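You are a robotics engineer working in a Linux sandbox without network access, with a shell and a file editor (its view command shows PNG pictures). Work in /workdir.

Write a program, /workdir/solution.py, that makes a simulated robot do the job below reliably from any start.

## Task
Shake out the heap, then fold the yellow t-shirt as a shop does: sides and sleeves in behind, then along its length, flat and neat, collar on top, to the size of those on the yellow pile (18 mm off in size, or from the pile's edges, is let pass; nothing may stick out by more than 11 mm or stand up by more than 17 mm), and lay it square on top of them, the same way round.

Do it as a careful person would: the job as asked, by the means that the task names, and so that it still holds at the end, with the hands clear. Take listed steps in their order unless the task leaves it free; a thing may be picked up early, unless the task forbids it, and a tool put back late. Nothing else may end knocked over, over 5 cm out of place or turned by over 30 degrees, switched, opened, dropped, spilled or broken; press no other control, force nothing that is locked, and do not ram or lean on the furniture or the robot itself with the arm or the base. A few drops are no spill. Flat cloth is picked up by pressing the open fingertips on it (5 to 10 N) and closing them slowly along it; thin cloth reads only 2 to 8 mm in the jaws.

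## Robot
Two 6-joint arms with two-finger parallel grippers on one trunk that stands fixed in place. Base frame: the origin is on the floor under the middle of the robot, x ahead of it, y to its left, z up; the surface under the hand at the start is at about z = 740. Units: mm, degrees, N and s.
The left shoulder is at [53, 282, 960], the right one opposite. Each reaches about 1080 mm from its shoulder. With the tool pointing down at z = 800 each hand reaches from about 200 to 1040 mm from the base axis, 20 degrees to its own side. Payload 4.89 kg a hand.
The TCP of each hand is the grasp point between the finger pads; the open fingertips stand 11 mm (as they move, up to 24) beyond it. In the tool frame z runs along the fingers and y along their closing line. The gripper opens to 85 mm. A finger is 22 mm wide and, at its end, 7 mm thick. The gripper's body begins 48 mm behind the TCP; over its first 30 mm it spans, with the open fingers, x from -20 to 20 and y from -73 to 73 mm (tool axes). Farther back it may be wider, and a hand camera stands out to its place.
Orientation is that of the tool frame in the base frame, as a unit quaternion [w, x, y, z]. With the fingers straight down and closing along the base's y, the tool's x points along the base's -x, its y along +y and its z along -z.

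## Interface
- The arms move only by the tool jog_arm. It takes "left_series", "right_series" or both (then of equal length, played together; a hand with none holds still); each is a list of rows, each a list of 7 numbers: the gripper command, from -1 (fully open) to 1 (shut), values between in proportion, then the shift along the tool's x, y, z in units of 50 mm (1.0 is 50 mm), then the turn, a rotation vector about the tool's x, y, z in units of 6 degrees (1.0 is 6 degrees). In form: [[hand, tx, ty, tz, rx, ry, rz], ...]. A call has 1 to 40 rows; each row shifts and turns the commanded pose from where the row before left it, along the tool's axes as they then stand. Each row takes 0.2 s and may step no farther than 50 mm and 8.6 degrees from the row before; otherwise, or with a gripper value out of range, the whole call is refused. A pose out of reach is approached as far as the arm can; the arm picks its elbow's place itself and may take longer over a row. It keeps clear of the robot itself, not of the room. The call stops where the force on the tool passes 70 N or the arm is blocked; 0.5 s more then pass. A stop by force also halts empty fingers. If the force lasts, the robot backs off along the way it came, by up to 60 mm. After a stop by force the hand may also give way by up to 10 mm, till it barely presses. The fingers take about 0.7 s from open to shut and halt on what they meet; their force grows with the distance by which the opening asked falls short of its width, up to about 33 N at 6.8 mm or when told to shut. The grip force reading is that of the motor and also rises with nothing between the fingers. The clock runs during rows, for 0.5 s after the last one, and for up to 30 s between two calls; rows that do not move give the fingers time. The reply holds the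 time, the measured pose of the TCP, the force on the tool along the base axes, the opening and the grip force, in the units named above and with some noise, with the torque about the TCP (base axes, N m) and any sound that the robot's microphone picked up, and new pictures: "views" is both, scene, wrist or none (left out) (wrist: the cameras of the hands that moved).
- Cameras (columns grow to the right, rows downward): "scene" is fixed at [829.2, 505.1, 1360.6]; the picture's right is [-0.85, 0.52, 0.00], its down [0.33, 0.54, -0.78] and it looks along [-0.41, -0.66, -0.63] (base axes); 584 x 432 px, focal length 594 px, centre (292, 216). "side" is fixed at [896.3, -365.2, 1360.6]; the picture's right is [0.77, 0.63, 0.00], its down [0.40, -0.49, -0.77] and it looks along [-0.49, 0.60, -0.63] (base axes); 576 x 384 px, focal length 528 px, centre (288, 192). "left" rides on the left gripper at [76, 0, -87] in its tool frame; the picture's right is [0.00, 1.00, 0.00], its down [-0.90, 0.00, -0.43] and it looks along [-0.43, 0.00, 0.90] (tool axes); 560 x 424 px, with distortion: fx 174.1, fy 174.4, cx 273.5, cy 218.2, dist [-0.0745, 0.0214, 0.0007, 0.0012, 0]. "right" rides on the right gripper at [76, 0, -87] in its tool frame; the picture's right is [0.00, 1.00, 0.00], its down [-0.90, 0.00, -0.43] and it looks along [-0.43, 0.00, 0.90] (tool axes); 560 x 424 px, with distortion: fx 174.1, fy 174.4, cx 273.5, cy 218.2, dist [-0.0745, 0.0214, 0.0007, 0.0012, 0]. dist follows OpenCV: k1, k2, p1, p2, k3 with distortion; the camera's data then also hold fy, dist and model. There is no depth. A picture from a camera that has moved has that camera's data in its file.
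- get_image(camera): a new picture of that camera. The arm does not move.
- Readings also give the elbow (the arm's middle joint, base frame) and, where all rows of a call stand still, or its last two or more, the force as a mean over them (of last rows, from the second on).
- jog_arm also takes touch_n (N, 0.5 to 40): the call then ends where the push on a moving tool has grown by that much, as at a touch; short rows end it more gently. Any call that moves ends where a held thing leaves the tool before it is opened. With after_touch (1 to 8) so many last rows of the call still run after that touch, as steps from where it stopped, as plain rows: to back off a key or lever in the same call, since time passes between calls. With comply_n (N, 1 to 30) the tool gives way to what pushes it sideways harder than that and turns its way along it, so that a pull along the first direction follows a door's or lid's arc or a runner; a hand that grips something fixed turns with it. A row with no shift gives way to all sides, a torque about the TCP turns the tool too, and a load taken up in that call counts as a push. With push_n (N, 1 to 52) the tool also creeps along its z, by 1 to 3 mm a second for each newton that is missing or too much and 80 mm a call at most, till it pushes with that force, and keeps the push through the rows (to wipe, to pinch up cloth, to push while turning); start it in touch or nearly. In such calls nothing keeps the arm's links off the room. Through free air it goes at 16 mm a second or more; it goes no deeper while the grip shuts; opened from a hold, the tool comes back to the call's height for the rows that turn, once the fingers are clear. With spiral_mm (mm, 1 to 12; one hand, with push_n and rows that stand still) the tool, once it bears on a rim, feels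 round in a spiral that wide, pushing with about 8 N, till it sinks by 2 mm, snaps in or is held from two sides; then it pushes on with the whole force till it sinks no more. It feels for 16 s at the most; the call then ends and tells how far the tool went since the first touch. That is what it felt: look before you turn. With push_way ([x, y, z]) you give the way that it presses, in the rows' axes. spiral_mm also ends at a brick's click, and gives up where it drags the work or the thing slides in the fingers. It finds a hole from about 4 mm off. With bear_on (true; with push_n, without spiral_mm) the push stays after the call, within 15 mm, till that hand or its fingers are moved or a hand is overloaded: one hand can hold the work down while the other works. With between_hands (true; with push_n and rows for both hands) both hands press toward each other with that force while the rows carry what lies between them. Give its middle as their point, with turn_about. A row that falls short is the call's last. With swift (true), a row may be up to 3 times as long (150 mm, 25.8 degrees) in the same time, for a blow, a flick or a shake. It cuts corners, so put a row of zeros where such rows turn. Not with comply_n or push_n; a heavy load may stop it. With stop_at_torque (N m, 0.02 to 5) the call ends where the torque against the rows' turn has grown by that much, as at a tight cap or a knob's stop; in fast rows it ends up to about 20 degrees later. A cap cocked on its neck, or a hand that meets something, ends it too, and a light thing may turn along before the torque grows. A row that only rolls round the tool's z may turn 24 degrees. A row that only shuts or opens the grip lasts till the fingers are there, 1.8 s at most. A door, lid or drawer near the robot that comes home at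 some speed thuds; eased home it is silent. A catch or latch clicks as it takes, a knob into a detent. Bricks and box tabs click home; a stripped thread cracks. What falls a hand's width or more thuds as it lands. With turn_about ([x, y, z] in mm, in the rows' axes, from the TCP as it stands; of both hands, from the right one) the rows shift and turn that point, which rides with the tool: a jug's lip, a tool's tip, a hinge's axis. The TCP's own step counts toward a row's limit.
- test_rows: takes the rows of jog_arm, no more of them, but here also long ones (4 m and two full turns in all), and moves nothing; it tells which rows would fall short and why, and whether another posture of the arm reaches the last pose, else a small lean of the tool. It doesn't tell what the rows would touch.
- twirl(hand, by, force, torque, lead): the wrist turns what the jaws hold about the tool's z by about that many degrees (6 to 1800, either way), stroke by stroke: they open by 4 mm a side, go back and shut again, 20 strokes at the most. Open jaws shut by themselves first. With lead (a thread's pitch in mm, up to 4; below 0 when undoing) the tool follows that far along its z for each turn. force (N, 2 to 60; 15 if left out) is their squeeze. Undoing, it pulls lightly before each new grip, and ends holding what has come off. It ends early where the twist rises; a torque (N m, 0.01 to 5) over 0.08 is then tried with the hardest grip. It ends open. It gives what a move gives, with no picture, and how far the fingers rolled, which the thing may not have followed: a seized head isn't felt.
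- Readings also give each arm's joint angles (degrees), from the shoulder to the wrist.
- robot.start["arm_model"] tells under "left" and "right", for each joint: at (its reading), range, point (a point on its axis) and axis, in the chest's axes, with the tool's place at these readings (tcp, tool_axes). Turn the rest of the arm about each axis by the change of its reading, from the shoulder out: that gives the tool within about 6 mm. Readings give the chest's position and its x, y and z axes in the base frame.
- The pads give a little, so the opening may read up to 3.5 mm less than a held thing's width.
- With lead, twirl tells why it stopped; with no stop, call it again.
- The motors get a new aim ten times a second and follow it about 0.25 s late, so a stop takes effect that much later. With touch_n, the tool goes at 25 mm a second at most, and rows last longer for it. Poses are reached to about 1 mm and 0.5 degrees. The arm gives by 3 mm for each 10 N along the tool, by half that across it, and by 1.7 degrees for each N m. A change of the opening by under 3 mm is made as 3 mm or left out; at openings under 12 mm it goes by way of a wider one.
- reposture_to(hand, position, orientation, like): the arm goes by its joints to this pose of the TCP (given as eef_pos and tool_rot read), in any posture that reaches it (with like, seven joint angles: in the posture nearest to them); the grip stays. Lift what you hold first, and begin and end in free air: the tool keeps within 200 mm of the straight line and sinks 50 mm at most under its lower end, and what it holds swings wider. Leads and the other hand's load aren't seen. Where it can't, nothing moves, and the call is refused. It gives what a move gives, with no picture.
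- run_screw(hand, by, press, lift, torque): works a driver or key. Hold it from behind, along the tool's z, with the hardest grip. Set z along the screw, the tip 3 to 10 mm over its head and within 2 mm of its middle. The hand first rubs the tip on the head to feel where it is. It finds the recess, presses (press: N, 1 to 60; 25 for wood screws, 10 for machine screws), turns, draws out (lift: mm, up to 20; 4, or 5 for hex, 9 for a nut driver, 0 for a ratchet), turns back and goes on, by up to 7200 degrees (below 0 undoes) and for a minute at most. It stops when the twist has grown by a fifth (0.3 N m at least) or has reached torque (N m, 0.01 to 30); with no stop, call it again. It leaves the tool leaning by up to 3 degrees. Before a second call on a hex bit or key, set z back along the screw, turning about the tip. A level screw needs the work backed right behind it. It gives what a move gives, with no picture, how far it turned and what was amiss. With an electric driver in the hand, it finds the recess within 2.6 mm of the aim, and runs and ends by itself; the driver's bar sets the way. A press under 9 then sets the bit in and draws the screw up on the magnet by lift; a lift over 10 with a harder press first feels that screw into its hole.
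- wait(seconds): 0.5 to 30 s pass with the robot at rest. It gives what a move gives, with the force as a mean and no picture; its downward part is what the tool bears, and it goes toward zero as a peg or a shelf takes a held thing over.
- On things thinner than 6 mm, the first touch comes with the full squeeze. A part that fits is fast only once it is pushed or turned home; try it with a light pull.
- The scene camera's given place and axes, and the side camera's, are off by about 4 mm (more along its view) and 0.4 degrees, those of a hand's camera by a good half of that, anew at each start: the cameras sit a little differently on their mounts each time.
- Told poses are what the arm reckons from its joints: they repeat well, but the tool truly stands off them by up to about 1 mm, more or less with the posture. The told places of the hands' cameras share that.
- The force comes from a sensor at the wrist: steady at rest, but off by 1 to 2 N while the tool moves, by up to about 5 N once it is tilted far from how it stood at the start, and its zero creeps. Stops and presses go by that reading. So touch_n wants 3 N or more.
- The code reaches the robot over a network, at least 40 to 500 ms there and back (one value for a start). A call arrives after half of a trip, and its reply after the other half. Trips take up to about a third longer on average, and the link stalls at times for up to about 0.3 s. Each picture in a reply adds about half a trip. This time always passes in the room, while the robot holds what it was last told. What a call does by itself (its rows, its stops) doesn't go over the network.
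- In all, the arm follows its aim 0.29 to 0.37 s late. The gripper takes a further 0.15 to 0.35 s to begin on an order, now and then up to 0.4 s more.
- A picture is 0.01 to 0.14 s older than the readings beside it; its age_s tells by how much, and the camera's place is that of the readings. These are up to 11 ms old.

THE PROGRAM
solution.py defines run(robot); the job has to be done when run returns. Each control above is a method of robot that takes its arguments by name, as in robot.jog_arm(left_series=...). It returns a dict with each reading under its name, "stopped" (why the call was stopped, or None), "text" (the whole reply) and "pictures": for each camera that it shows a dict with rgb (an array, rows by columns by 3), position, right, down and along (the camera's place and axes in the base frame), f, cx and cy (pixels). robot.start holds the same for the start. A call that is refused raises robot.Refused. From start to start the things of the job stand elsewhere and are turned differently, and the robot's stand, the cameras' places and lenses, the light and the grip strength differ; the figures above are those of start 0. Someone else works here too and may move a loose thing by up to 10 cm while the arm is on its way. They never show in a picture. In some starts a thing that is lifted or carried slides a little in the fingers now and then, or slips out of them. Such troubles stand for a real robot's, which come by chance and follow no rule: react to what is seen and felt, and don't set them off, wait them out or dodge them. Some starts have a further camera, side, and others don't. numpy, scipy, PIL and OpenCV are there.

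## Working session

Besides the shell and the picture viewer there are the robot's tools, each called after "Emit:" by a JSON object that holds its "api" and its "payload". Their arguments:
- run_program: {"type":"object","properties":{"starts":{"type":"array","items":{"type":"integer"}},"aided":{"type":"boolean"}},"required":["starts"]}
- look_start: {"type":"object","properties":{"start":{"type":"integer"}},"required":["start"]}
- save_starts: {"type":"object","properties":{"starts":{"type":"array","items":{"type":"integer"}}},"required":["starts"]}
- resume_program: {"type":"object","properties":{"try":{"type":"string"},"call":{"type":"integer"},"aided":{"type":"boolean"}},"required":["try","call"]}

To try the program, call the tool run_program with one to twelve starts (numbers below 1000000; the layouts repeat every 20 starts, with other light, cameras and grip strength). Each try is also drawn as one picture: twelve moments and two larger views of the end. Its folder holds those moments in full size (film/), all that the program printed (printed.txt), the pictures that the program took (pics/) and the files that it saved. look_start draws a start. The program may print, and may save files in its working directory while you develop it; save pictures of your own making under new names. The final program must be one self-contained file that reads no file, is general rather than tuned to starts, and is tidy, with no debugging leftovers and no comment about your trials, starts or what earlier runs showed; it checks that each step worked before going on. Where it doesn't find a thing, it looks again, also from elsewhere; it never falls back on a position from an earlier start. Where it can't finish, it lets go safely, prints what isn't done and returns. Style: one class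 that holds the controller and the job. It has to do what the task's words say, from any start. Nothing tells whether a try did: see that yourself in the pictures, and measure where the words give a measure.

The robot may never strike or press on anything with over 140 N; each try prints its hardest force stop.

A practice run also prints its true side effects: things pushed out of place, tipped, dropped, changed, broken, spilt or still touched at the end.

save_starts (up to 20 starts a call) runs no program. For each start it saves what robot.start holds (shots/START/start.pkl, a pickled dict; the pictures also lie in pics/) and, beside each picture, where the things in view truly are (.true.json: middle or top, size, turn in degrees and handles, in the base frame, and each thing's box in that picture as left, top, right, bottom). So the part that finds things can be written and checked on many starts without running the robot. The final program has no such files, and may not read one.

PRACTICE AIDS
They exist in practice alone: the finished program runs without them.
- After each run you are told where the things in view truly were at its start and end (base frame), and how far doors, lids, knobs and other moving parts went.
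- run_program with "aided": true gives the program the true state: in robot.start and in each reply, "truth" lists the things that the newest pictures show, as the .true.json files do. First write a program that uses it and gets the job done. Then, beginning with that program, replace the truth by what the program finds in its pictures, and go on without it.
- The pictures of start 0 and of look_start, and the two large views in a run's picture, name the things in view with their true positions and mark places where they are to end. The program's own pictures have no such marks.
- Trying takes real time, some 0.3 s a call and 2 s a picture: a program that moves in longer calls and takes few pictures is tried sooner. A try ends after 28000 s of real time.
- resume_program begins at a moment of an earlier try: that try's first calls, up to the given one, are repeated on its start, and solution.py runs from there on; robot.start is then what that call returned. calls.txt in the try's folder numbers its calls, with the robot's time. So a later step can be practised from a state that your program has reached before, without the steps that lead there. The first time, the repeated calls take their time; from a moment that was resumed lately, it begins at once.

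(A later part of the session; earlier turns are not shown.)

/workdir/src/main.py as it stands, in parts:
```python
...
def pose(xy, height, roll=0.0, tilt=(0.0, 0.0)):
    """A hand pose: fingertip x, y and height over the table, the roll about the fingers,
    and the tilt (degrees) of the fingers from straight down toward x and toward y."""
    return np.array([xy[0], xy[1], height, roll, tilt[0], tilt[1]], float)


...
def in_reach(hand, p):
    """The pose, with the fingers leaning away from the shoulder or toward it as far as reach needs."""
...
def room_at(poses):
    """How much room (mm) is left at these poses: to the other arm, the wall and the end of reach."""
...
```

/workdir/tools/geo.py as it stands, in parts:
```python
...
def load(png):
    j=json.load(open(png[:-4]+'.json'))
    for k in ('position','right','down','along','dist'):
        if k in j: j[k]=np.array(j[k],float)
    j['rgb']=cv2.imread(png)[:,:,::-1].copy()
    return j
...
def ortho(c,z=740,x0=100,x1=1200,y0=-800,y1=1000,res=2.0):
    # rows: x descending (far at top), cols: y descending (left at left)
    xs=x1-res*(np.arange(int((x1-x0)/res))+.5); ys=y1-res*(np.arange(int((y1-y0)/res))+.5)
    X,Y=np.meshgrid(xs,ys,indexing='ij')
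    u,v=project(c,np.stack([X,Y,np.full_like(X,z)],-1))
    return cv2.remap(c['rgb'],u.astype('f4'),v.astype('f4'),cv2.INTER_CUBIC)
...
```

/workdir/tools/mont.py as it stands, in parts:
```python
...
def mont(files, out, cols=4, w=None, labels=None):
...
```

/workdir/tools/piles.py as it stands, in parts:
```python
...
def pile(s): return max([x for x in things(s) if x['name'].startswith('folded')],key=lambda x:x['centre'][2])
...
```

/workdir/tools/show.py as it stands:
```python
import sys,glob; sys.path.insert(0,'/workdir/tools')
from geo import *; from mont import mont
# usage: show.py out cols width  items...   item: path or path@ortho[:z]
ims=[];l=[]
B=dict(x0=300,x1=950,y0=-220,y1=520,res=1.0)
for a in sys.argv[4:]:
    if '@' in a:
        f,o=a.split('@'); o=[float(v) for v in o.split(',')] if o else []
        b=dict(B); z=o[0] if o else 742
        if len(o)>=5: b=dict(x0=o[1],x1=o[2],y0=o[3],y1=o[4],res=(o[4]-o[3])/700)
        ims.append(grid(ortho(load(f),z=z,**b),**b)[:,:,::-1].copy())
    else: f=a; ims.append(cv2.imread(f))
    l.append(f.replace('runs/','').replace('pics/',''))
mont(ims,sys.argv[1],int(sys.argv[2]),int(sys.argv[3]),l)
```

View /workdir/tmp/m.png

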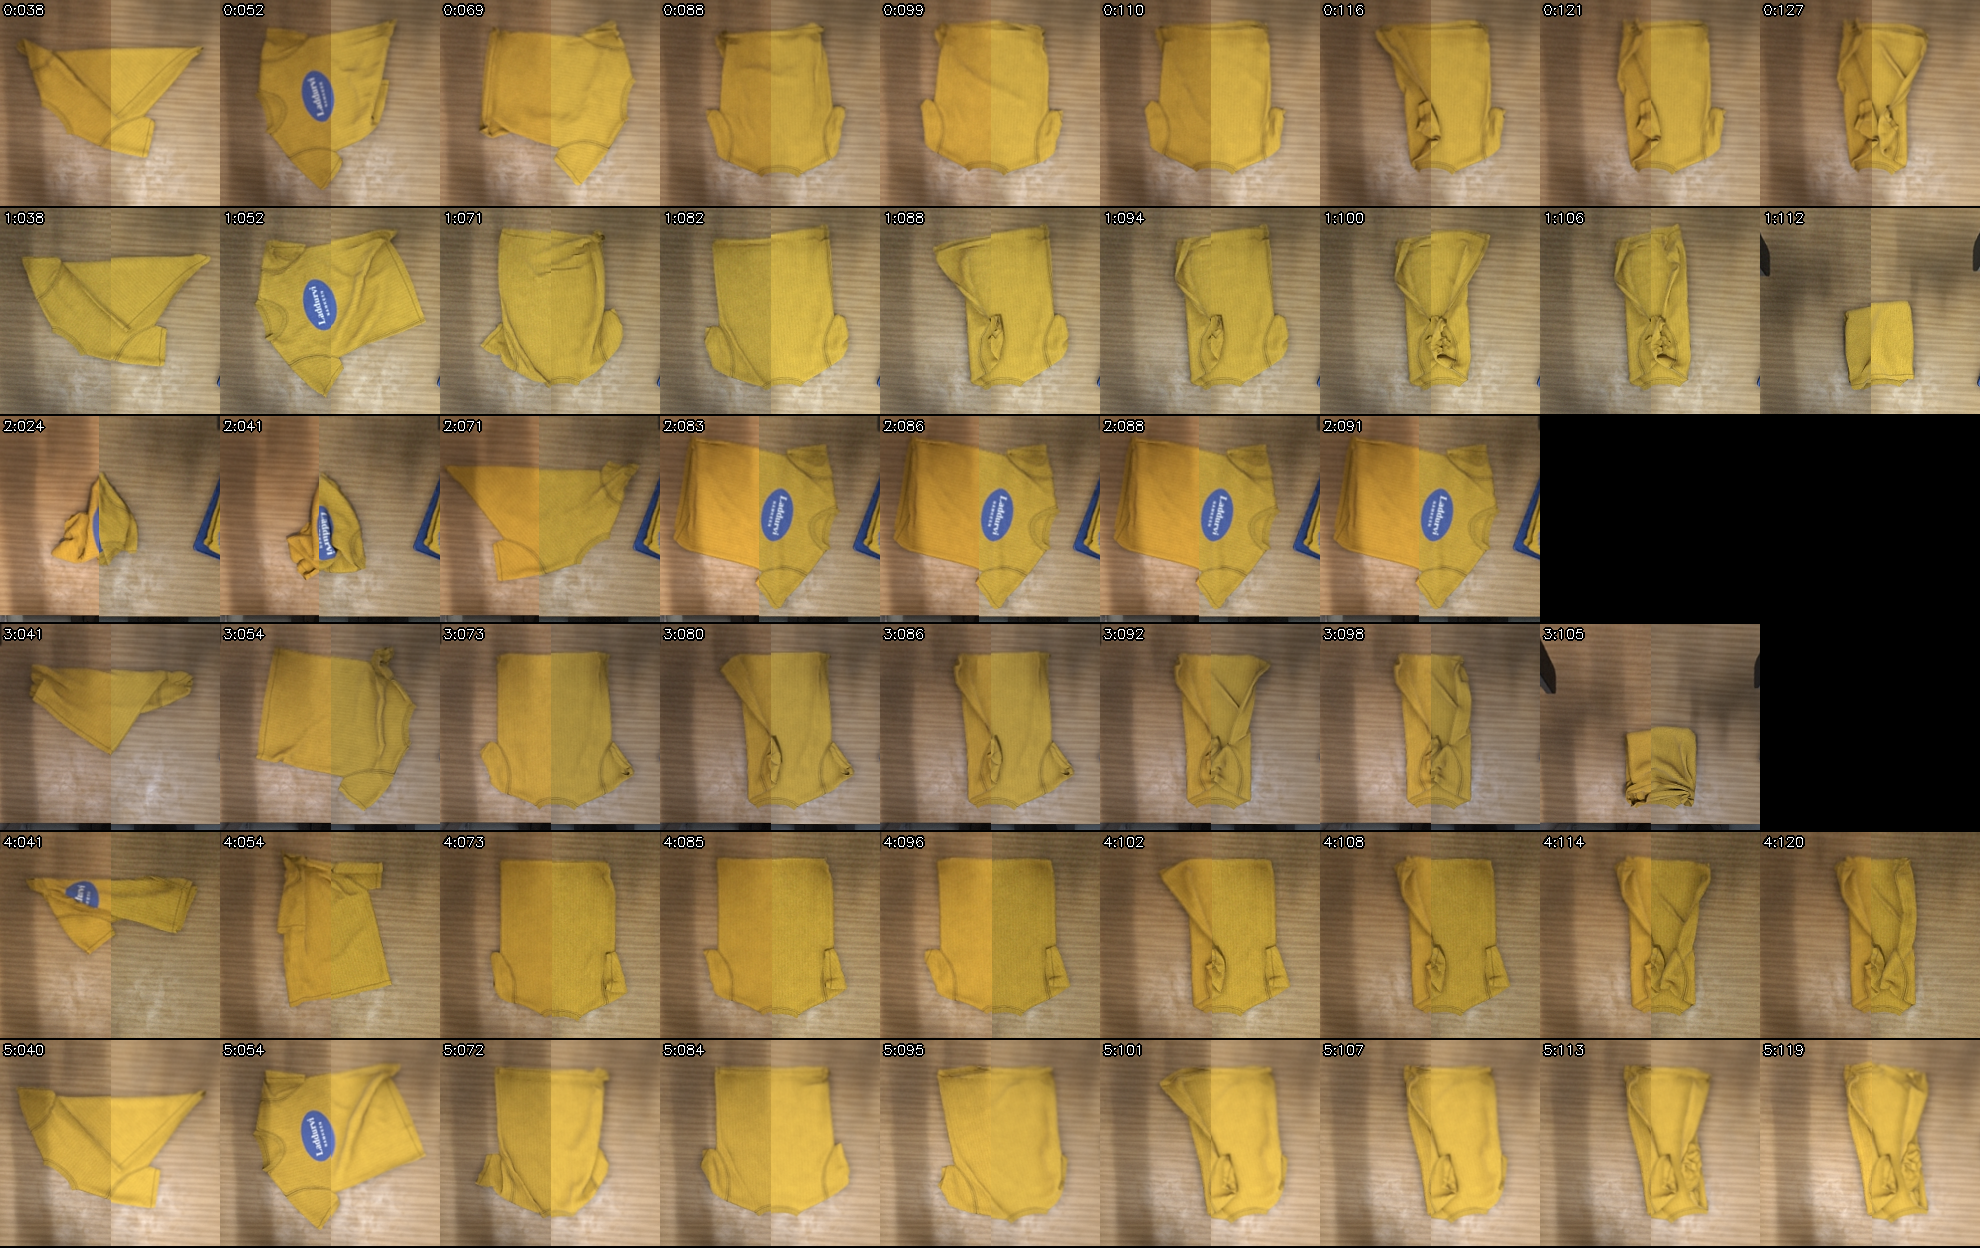

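View /workdir/tmp/m2.png

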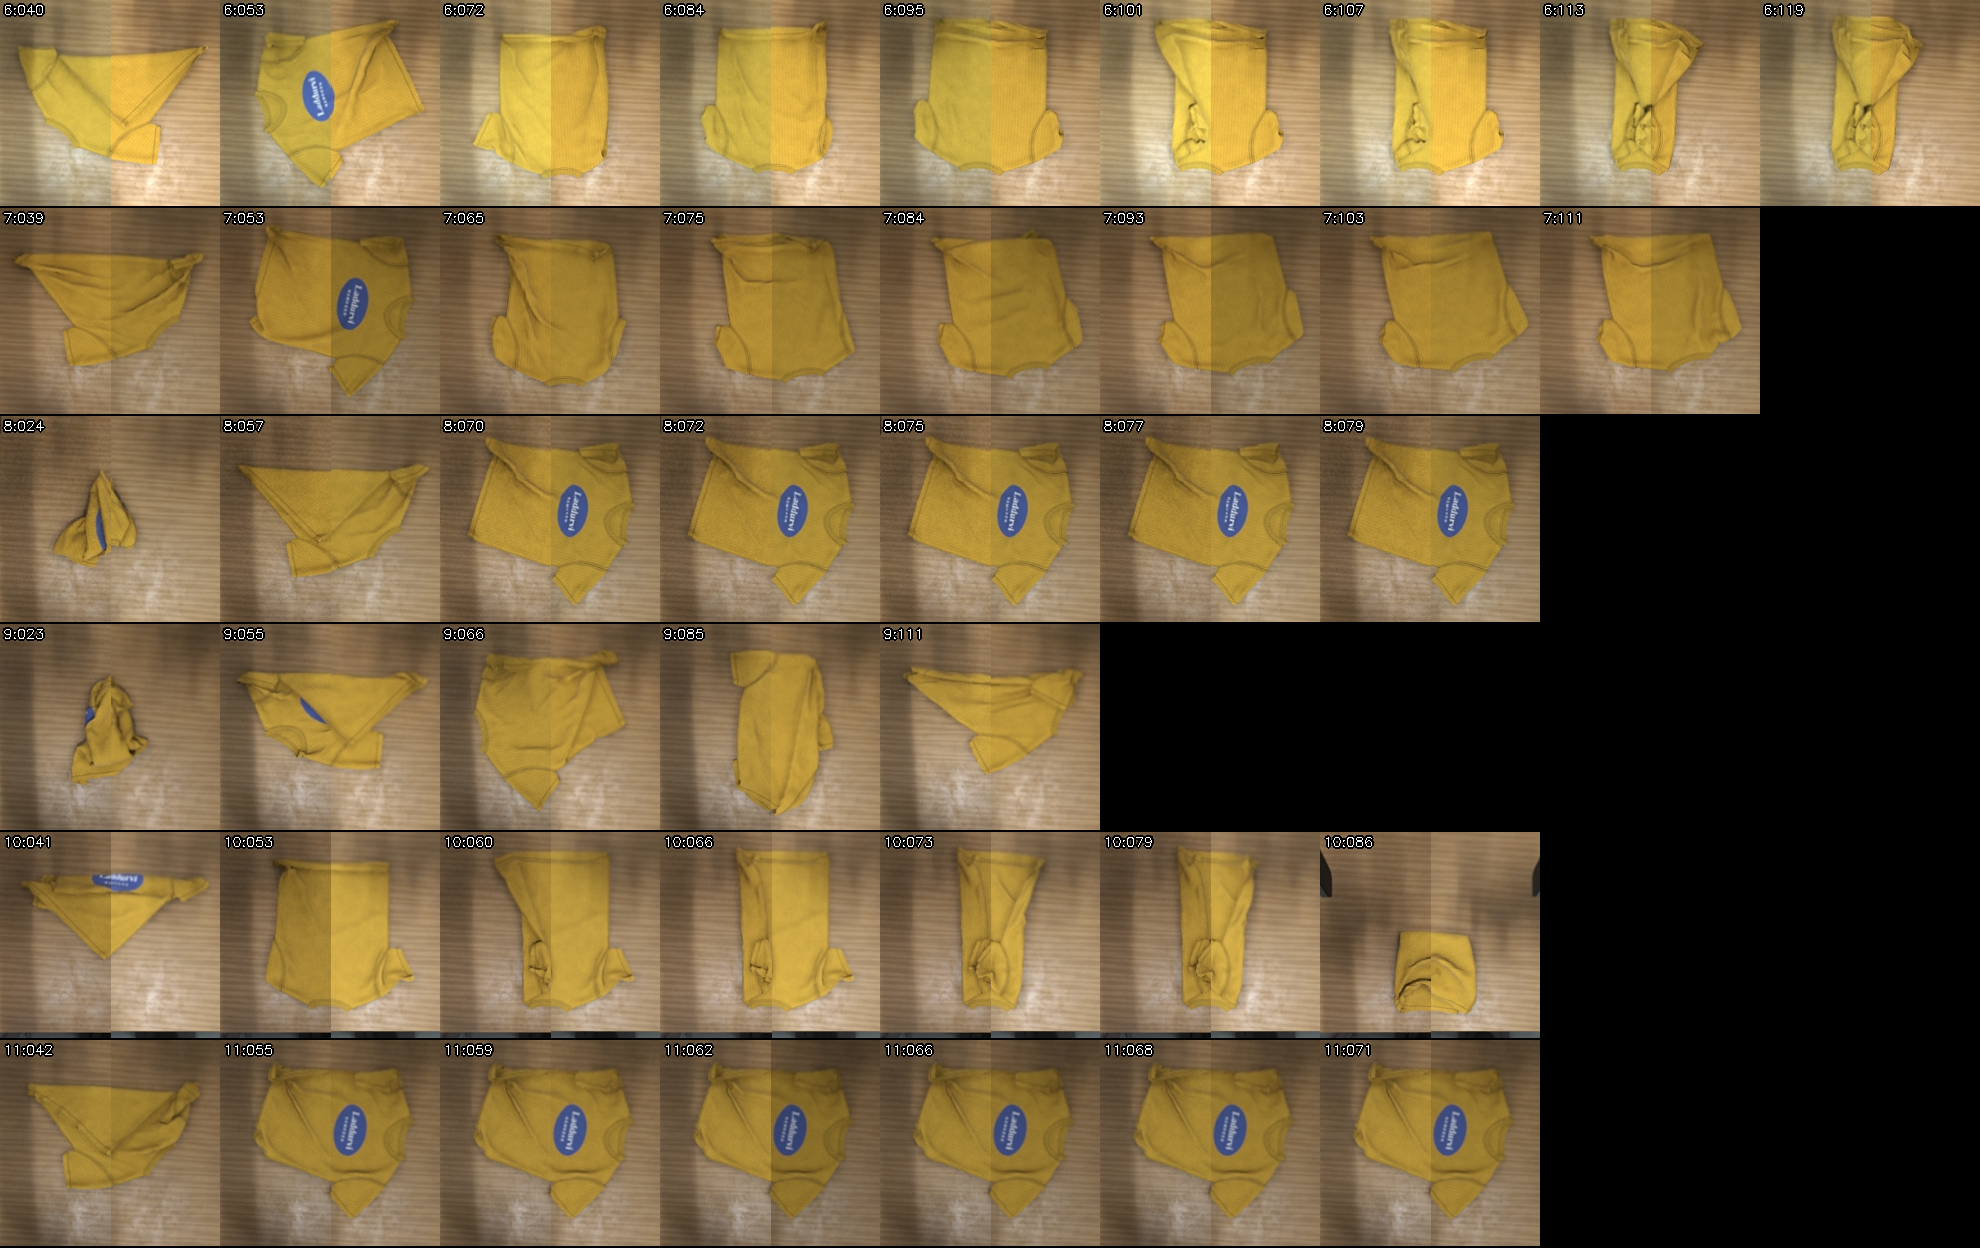

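```bash
cd /workdir && python3 tools/seq.py tmp/m.png 480 -4 0 018_start{1,3,10}; ls runs/018_start1/film
```

```text
00_0s.png
01_19s.png
02_39s.png
03_64s.png
04_82s.png
05_103s.png
06_123s.png
07_154s.png
08_186s.png
09_223s.png
10_267s.png
11_312s.png
```

View /workdir/tmp/m.png

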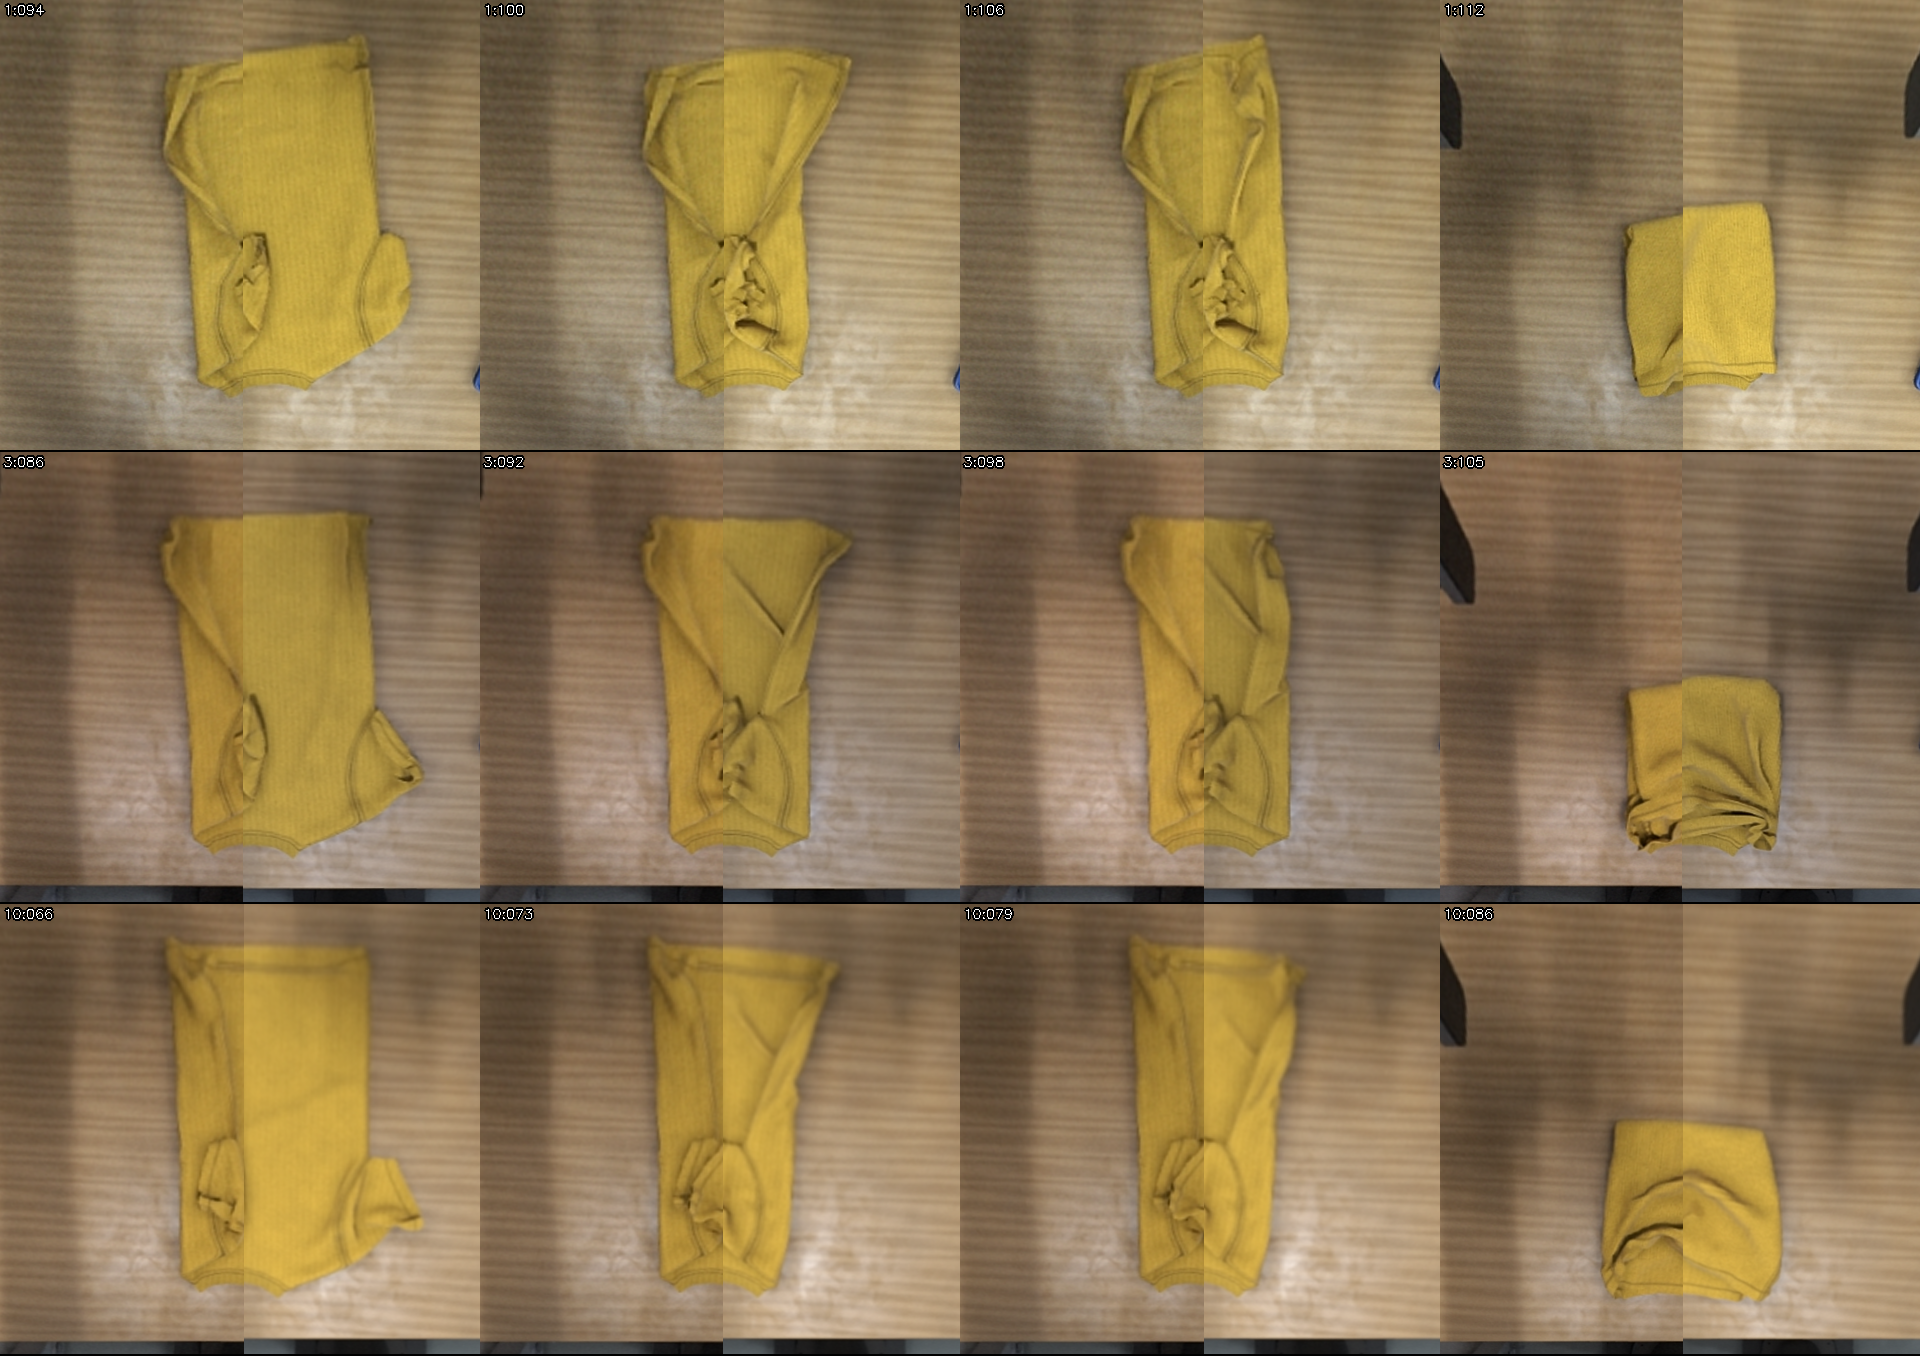

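View /workdir/runs/018_start1/film.png

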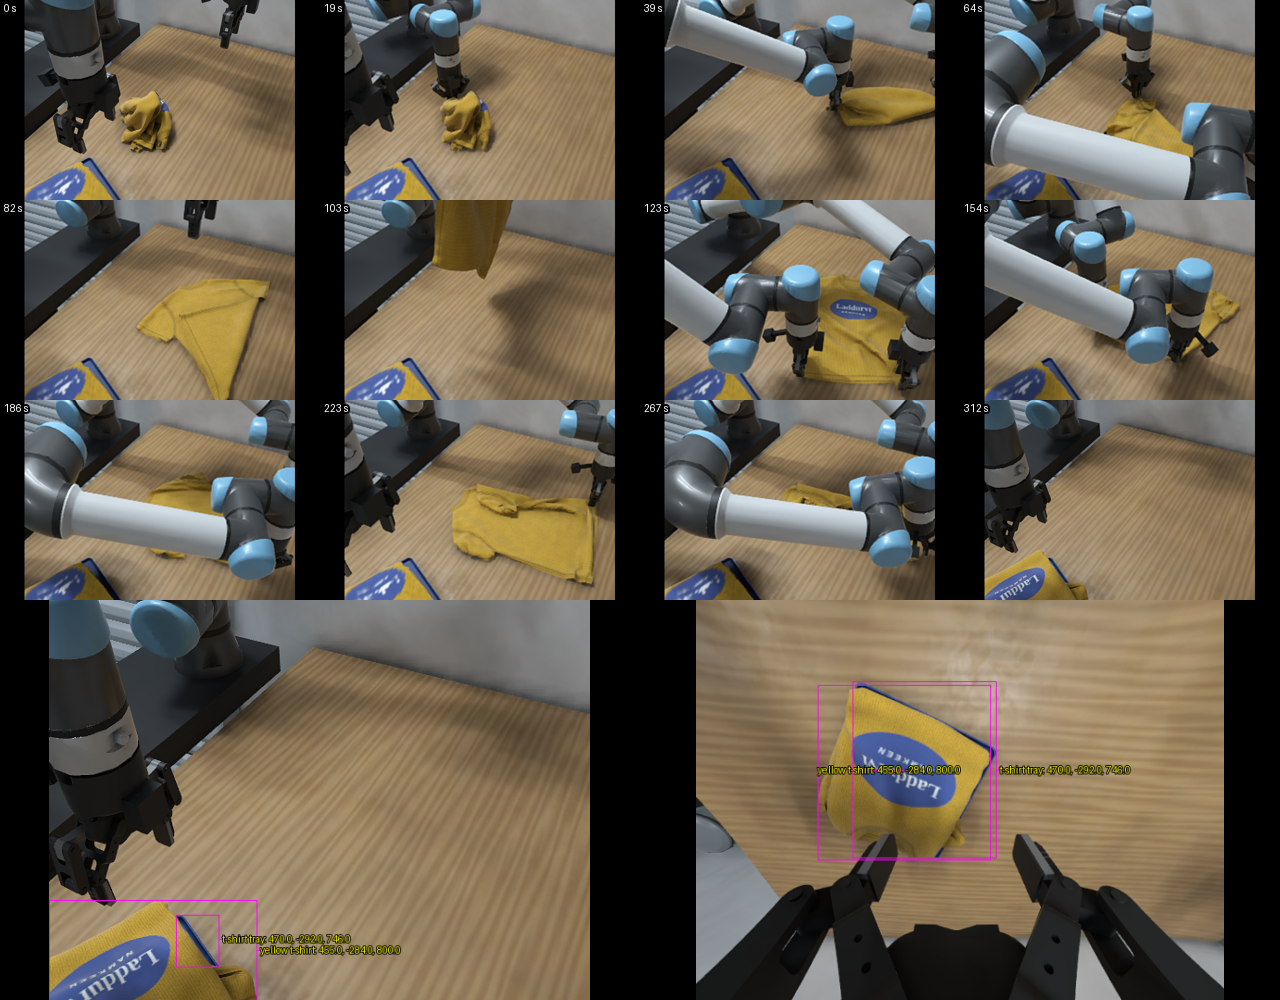

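```bash
cd /workdir && cat > tmp/t4.py <<'E'
import sys; sys.path.insert(0,'/workdir/src')
from main import *
def room(l,r):
    P={'left':in_reach('left',l),'right':in_reach('right',r)}
    return round(room_at(P)), P['left'][4:].round().tolist(),P['right'][4:].round().tolist()
for lane in (185,230):
  print('lane',lane,'LEFT side start')
  for tilt in (0,20,35,50,60):
    for roll in (90,-90):
      print(tilt,roll,room(pose((815,lane+160),0,0),pose((495,lane+240),0,roll,(0,tilt))), room(pose((815,lane+107),60,0,(0,25)),pose((495,lane+107),130,roll,(0,tilt))), room(pose((815,lane+45),20,0,(0,50)),pose((495,lane-35),20,roll,(0,tilt))))
  print('RIGHT side')
  for tilt in (0,-20,-35,20):
      print(tilt,room(pose((815,lane-160),0,0),pose((495,lane-240),0,0)), room(pose((815,lane-107),60,0,(0,-25)),pose((495,lane-107),130,0,(0,tilt/2))), room(pose((815,lane-45),20,0,(0,-50)),pose((495,lane+35),20,0,(0,tilt))))
E
python3 tmp/t4.py; for s in 0 1 2 3 4 5 6 7 8 9 10 11; do echo "== $s"; grep -h "Setback\|measure_pile" runs/018_start$s/printed.txt | cut -c1-130 | uniq | head -4; done
```

```text
lane 185 LEFT side start
0 90 (14, [0.0, 0.0], [4.0, 8.0]) (-19, [0.0, 25.0], [0.0, 0.0]) (32, [0.0, 50.0], [0.0, 0.0])
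0 -90 (14, [0.0, 0.0], [4.0, 8.0]) (-19, [0.0, 25.0], [0.0, 0.0]) (32, [0.0, 50.0], [0.0, 0.0])
20 90 (52, [0.0, 0.0], [0.0, 20.0]) (58, [0.0, 25.0], [0.0, 20.0]) (68, [0.0, 50.0], [0.0, 20.0])
20 -90 (52, [0.0, 0.0], [0.0, 20.0]) (58, [0.0, 25.0], [0.0, 20.0]) (68, [0.0, 50.0], [0.0, 20.0])
35 90 (96, [0.0, 0.0], [0.0, 35.0]) (106, [0.0, 25.0], [0.0, 35.0]) (68, [0.0, 50.0], [0.0, 35.0])
35 -90 (96, [0.0, 0.0], [0.0, 35.0]) (91, [0.0, 25.0], [0.0, 35.0]) (68, [0.0, 50.0], [0.0, 35.0])
50 90 (119, [0.0, 0.0], [0.0, 50.0]) (129, [0.0, 25.0], [0.0, 50.0]) (68, [0.0, 50.0], [0.0, 50.0])
50 -90 (119, [0.0, 0.0], [0.0, 50.0]) (109, [0.0, 25.0], [0.0, 50.0]) (68, [0.0, 50.0], [0.0, 50.0])
60 90 (119, [0.0, 0.0], [0.0, 60.0]) (129, [0.0, 25.0], [0.0, 60.0]) (68, [0.0, 50.0], [0.0, 60.0])
60 -90 (119, [0.0, 0.0], [0.0, 60.0]) (127, [0.0, 25.0], [0.0, 60.0]) (68, [0.0, 50.0], [0.0, 60.0])
RIGHT side
0 (73, [0.0, 0.0], [0.0, 0.0]) (114, [0.0, -25.0], [0.0, 0.0]) (91, [0.0, -50.0], [0.0, 0.0])
-20 (73, [0.0, 0.0], [0.0, 0.0]) (81, [0.0, -25.0], [0.0, -10.0]) (58, [0.0, -50.0], [0.0, -20.0])
-35 (73, [0.0, 0.0], [0.0, 0.0]) (64, [0.0, -25.0], [0.0, -18.0]) (14, [0.0, -50.0], [1.0, -34.0])
20 (73, [0.0, 0.0], [0.0, 0.0]) (134, [0.0, -25.0], [0.0, 10.0]) (142, [0.0, -50.0], [0.0, 20.0])
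lane 230 LEFT side start
0 90 (13, [0.0, 0.0], [8.0, 16.0]) (-37, [0.0, 25.0], [0.0, 0.0]) (23, [0.0, 50.0], [0.0, 0.0])
0 -90 (13, [0.0, 0.0], [8.0, 16.0]) (-37, [0.0, 25.0], [0.0, 0.0]) (23, [0.0, 50.0], [0.0, 0.0])
20 90 (13, [0.0, 0.0], [0.0, 20.0]) (56, [0.0, 25.0], [0.0, 20.0]) (82, [0.0, 50.0], [0.0, 20.0])
20 -90 (13, [0.0, 0.0], [0.0, 20.0]) (56, [0.0, 25.0], [0.0, 20.0]) (82, [0.0, 50.0], [0.0, 20.0])
35 90 (57, [0.0, 0.0], [0.0, 35.0]) (97, [0.0, 25.0], [0.0, 35.0]) (90, [0.0, 50.0], [0.0, 35.0])
35 -90 (57, [0.0, 0.0], [0.0, 35.0]) (85, [0.0, 25.0], [0.0, 35.0]) (90, [0.0, 50.0], [0.0, 35.0])
50 90 (80, [0.0, 0.0], [0.0, 50.0]) (142, [0.0, 25.0], [0.0, 50.0]) (90, [0.0, 50.0], [0.0, 50.0])
50 -90 (80, [0.0, 0.0], [0.0, 50.0]) (101, [0.0, 25.0], [0.0, 50.0]) (90, [0.0, 50.0], [0.0, 50.0])
60 90 (80, [0.0, 0.0], [0.0, 60.0]) (142, [0.0, 25.0], [0.0, 60.0]) (90, [0.0, 50.0], [0.0, 60.0])
60 -90 (80, [0.0, 0.0], [0.0, 60.0]) (118, [0.0, 25.0], [0.0, 60.0]) (90, [0.0, 50.0], [0.0, 60.0])
RIGHT side
0 (93, [0.0, 0.0], [0.0, 0.0]) (97, [0.0, -25.0], [0.0, 0.0]) (83, [0.0, -50.0], [0.0, 0.0])
-20 (93, [0.0, 0.0], [0.0, 0.0]) (69, [0.0, -25.0], [0.0, -10.0]) (29, [0.0, -50.0], [0.0, -20.0])
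-35 (93, [0.0, 0.0], [0.0, 0.0]) (58, [0.0, -25.0], [0.0, -18.0]) (14, [0.0, -50.0], [5.0, -27.0])
20 (93, [0.0, 0.0], [0.0, 0.0]) (136, [0.0, -25.0], [0.0, 10.0]) (104, [0.0, -50.0], [0.0, 20.0])
== 0
[   14 t=10 c5] < measure_pile {'middle': [450.0, -319.0], 'turn': -12.71, 'length': 227.34, 'width': 206.22} w 85.0 85.0 aim [600
== 1
[   13 t=10 c5] < measure_pile {'middle': [463.0, -291.0], 'turn': -25.2, 'length': 230.65, 'width': 205.43} w 85.1 85.1 aim [600.
[ 2378 t=312 c94] < measure_pile {'middle': [468.0, -289.0], 'turn': -25.21, 'length': 251.8, 'width': 234.65} w 38.0 85.1 aim [56
== 2
[   16 t=12 c5] < measure_pile {'middle': [603.0, -214.0], 'turn': -20.75, 'length': 229.8, 'width': 205.98} w 85.1 85.1 aim [600.
Setback: a move ended early (out of reach).
Setback: the hem is out of reach.
== 3
[   14 t=10 c5] < measure_pile {'middle': [589.0, -296.0], 'turn': -21.97, 'length': 229.51, 'width': 206.05} w 85.2 85.2 aim [600
[ 2570 t=306 c87] < measure_pile {'middle': [591.0, -295.0], 'turn': -21.07, 'length': 244.43, 'width': 244.39} w 37.9 85.2 aim [5
== 4
[   14 t=10 c5] < measure_pile {'middle': [559.0, -415.0], 'turn': 5.44, 'length': 230.48, 'width': 208.12} w 85.1 85.1 aim [600.0
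== 5
[   14 t=12 c5] < measure_pile {'middle': [530.0, -293.0], 'turn': 7.48, 'length': 228.31, 'width': 207.57} w 85.2 85.2 aim [600.0
== 6
[   14 t=10 c5] < measure_pile {'middle': [559.0, -320.0], 'turn': 21.52, 'length': 228.36, 'width': 207.37} w 85.3 85.3 aim [600.
== 7
[   15 t=12 c5] < measure_pile {'middle': [484.0, -305.0], 'turn': -15.97, 'length': 228.79, 'width': 206.64} w 85.1 85.1 aim [600
== 8
[   15 t=11 c5] < measure_pile {'middle': [563.0, -365.0], 'turn': 25.23, 'length': 226.27, 'width': 206.9} w 85.3 85.3 aim [600.0
Setback: a move ended early (out of reach).
Setback: the hem is out of reach.
== 9
[   14 t=12 c5] < measure_pile {'middle': [507.0, -325.0], 'turn': -12.72, 'length': 224.88, 'width': 204.11} w 85.1 85.1 aim [600
Setback: there is no room for the next move.
== 10
[   14 t=11 c5] < measure_pile {'middle': [586.0, -338.0], 'turn': 19.8, 'length': 225.72, 'width': 206.14} w 85.1 85.1 aim [600.0
[ 1882 t=244 c72] < measure_pile {'middle': [585.0, -339.0], 'turn': 25.67, 'length': 247.21, 'width': 241.29} w 38.1 85.1 aim [56
== 11
[   14 t=11 c5] < measure_pile {'middle': [435.0, -339.0], 'turn': 15.0, 'length': 224.77, 'width': 203.0} w 85.2 85.2 aim [600.0,
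Setback: a move ended early (out of reach).
Setback: the hem is out of reach.
Setback: a move ended early (out of reach).
```

```bash
cd /workdir && for s in 2 8 9; do echo "== $s"; grep -B4 -m1 "Setback" runs/018_start$s/printed.txt | cut -c1-330; done; grep -h "stretch None" runs/018_start*/printed.txt | cut -c1-110 | head -20; grep -h "STOP" runs/018*/printed.txt | cut -c1-60 | sort | cut -d' ' -f6-12 | sort | uniq -c
```

```text
== 2
[   19 t=15 c6] > take_by_far_corners []
[   88 t=23 c8] < pinch None w 7.8 85.1 aim [696.0, 77.0, 6.0] [519.0, -299.0, 300.0] 
[   88 t=23 c8] > trail ['left']
   STOP c13 None ['right hand out of reach, approached as far as the arm can: row 6 (row 6: the arm would meet the other arm; short by 5.0 mm and 0.0 degrees)'] [-0.3, 0.3, -0.1] [-0.2, 0.1, 0.0]
Setback: a move ended early (out of reach).
== 8
[   18 t=14 c6] > take_by_far_corners []
[   95 t=22 c8] < pinch None w 5.9 85.3 aim [646.0, -25.0, 6.0] [519.0, -299.0, 301.0] 
[   95 t=22 c8] > trail ['left']
   STOP c13 None ['right hand out of reach, approached as far as the arm can: row 6 (row 6: the arm would meet the other arm; short by 20.0 mm and 2.0 degrees)'] [-0.5, -0.3, 0.2] [-0.1, -0.6, 0.4]
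Setback: a move ended early (out of reach).
== 9
[   18 t=15 c6] < lies_ready False w 85.1 85.1 aim [630.0, 325.0, 370.0] [630.0, 45.0, 370.0] 
[   18 t=15 c6] > take_by_far_corners []
[   87 t=24 c8] < pinch None w 3.6 85.1 aim [606.0, 3.0, 6.0] [520.0, -299.0, 299.0] 
[   87 t=24 c8] > trail ['left']
Setback: there is no room for the next move.
[  823 t=71 c23] < stretch None w 3.8 3.1 aim [470.0, 455.0, 380.0] [470.0, -85.0, 380.0] 
[ 1137 t=103 c32] < stretch None w 3.5 3.8 aim [470.0, 371.0, 550.0] [470.0, -2.0, 549.0] 
[ 1993 t=210 c58] < stretch None w 2.8 3.1 aim [471.0, 327.0, 529.0] [470.0, 43.0, 529.0] 
[ 2187 t=240 c67] < stretch None w 5.2 4.5 aim [469.0, 332.0, 530.0] [470.0, 39.0, 529.0] 
[ 2377 t=271 c76] < stretch None w 5.9 5.6 aim [471.0, 332.0, 530.0] [470.0, 37.0, 529.0] 
[  729 t=71 c23] < stretch None w 3.2 3.6 aim [470.0, 455.0, 380.0] [470.0, -85.0, 380.0] 
[ 1020 t=104 c32] < stretch None w 2.0 3.6 aim [471.0, 370.0, 549.0] [470.0, 0.0, 550.0] 
[ 1490 t=161 c46] < stretch None w 4.3 6.5 aim [470.0, 330.0, 530.0] [469.0, 40.0, 531.0] 
[ 1730 t=192 c54] < stretch None w 3.6 4.3 aim [470.0, 344.0, 530.0] [470.0, 26.0, 530.0] 
[  795 t=80 c23] < stretch None w 3.7 3.7 aim [470.0, 455.0, 380.0] [470.0, -85.0, 380.0] 
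[ 1045 t=110 c32] < stretch None w 4.1 4.1 aim [469.0, 339.0, 548.0] [472.0, 31.0, 549.0] 
[ 1162 t=90 c24] < stretch None w 3.6 5.2 aim [470.0, 433.0, 379.0] [470.0, -62.0, 380.0] 
[ 1471 t=125 c33] < stretch None w 3.6 2.4 aim [470.0, 367.0, 550.0] [470.0, 4.0, 551.0] 
[ 1682 t=168 c45] < stretch None w 3.3 4.1 aim [470.0, 491.0, 380.0] [470.0, -49.0, 380.0] 
[ 1966 t=208 c54] < stretch None w 4.1 4.4 aim [470.0, 404.0, 550.0] [471.0, 37.0, 549.0] 
[  918 t=82 c24] < stretch None w 6.0 4.1 aim [470.0, 408.0, 381.0] [470.0, -38.0, 381.0] 
[ 1301 t=117 c33] < stretch None w 3.1 7.2 aim [470.0, 348.0, 549.0] [471.0, 22.0, 549.0] 
[ 1775 t=173 c47] < stretch None w 2.4 4.8 aim [470.0, 342.0, 529.0] [470.0, 29.0, 528.0] 
[  917 t=78 c24] < stretch None w 4.8 3.7 aim [469.0, 424.0, 379.0] [470.0, -54.0, 381.0] 
[ 1246 t=111 c33] < stretch None w 5.5 6.4 aim [470.0, 316.0, 549.0] [471.0, 54.0, 549.0] 
      6 None ['right hand out of reach, approached
     14 stopped in row 1 (left hand): the
     12 stopped in row 1 (right hand): the
      2 stopped in row 2 (left hand): the
      1 stopped in row 2 (right hand): the
```

```bash
cd /workdir && cat > tmp/t5.py <<'E'
import sys,glob; sys.path.insert(0,'/workdir/tools')
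from geo import *; from piles import pile; from mont import mont
ims=[]
for s in (0,10):
    p=pile(s); print(p); c=np.array(p['centre'][:2]); a=np.radians(p['yaw']+90); A=np.array([np.cos(a),np.sin(a)]); Bv=np.array([-A[1],A[0]])
    for f in sorted(glob.glob(f'runs/018_start{s}/pics/*_right.png'))[2:6]:
        B=dict(x0=c[0]-180,x1=c[0]+180,y0=c[1]-180,y1=c[1]+180,res=0.75)
        im=ortho(load(f),z=778,**B)[:,:,::-1].copy()
        P=np.array([c+i*122*A+j*107.5*Bv for i,j in ((1,1),(1,-1),(-1,-1),(-1,1))])
        cv2.polylines(im,[np.c_[(B['y1']-P[:,1])/.75,(B['x1']-P[:,0])/.75].astype(np.int32)],True,(0,0,255)); ims.append(im)
mont(ims,'tmp/m.png',4,480)
E
python3 tmp/t5.py
```

```text
{'name': 'folded yellow t-shirt', 'centre': [453.0, -319.0, 775.0], 'size': [215.0, 244.0, 21.0], 'yaw': -102.0, 'tilt': 0, 'foot_top_z': [765.0, 785.0], 'box': [0, 313, 113, 384]}
{'name': 'folded yellow t-shirt', 'centre': [588.0, -332.0, 775.0], 'size': [215.0, 244.0, 21.0], 'yaw': -70.0, 'tilt': 0, 'foot_top_z': [765.0, 785.0], 'box': [153, 132, 285, 209]}
```

View /workdir/tmp/m.png

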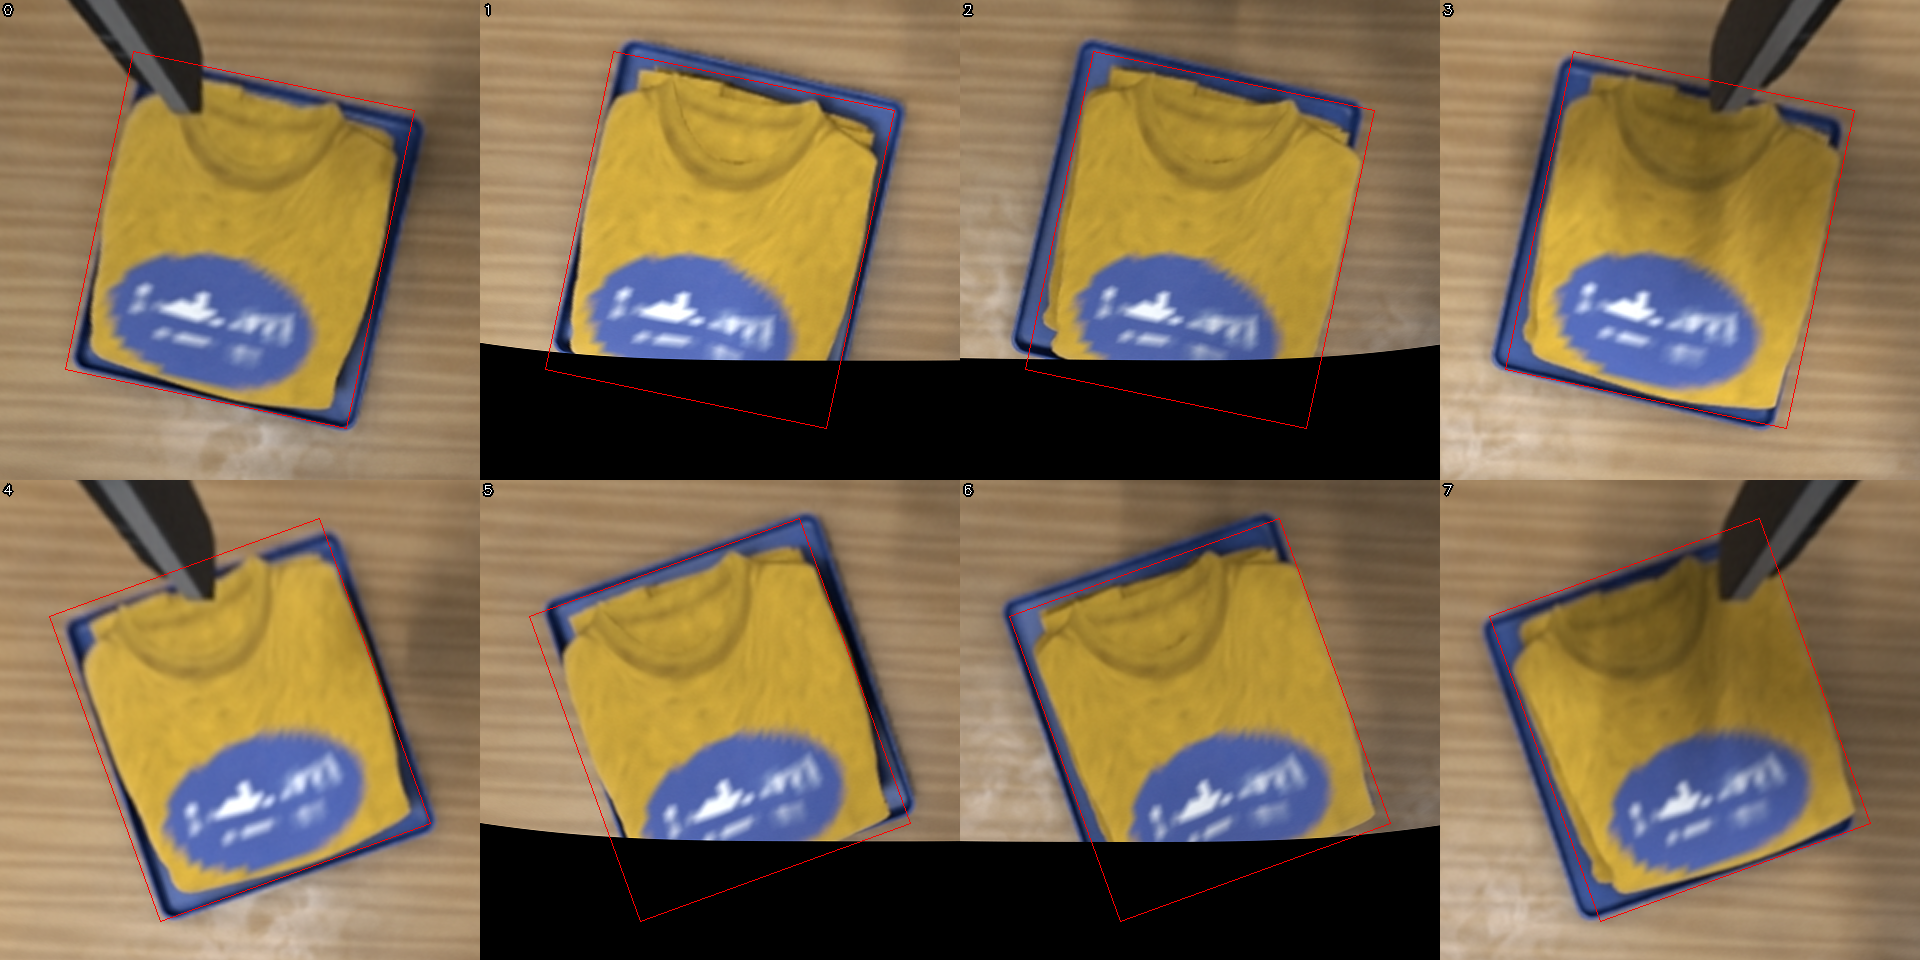

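```bash
cd /workdir && ls runs; tail -5 runs/009*/calls.txt | cut -c1-200; sed -n 50,54p runs/009*/calls.txt | cut -c1-200; sed -n 34,38p runs/018_start10/calls.txt | cut -c1-200;  f=$(ls runs/009*/pics/*_left.png | tail -1); python3 tools/show.py tmp/m.png 3 600 $f@746 runs/018_start10/pics/053_left.png@746 runs/018_start1/pics/082_left.png@746
```

```text
002_start19
003_start0
004_start10
004_start16
004_start4
005_start10
006_start10
007_start10
008_start10
009_start10
010_start10
011_start10
012_start10
013_start0
013_start1
013_start2
014_start10
015_start10
016_start10
017_start10
018_start0
018_start1
018_start10
018_start11
018_start2
018_start3
018_start4
018_start5
018_start6
018_start7
018_start8
018_start9
48 155.7 s jog_arm
49 161.1 s jog_arm
50 164.0 s jog_arm
51 166.2 s jog_arm
52 170.5 s jog_arm
50 164.0 s jog_arm
51 166.2 s jog_arm
52 170.5 s jog_arm
34 117.8 s jog_arm
35 120.0 s jog_arm
36 123.5 s jog_arm
37 127.4 s jog_arm
38 130.6 s jog_arm
```

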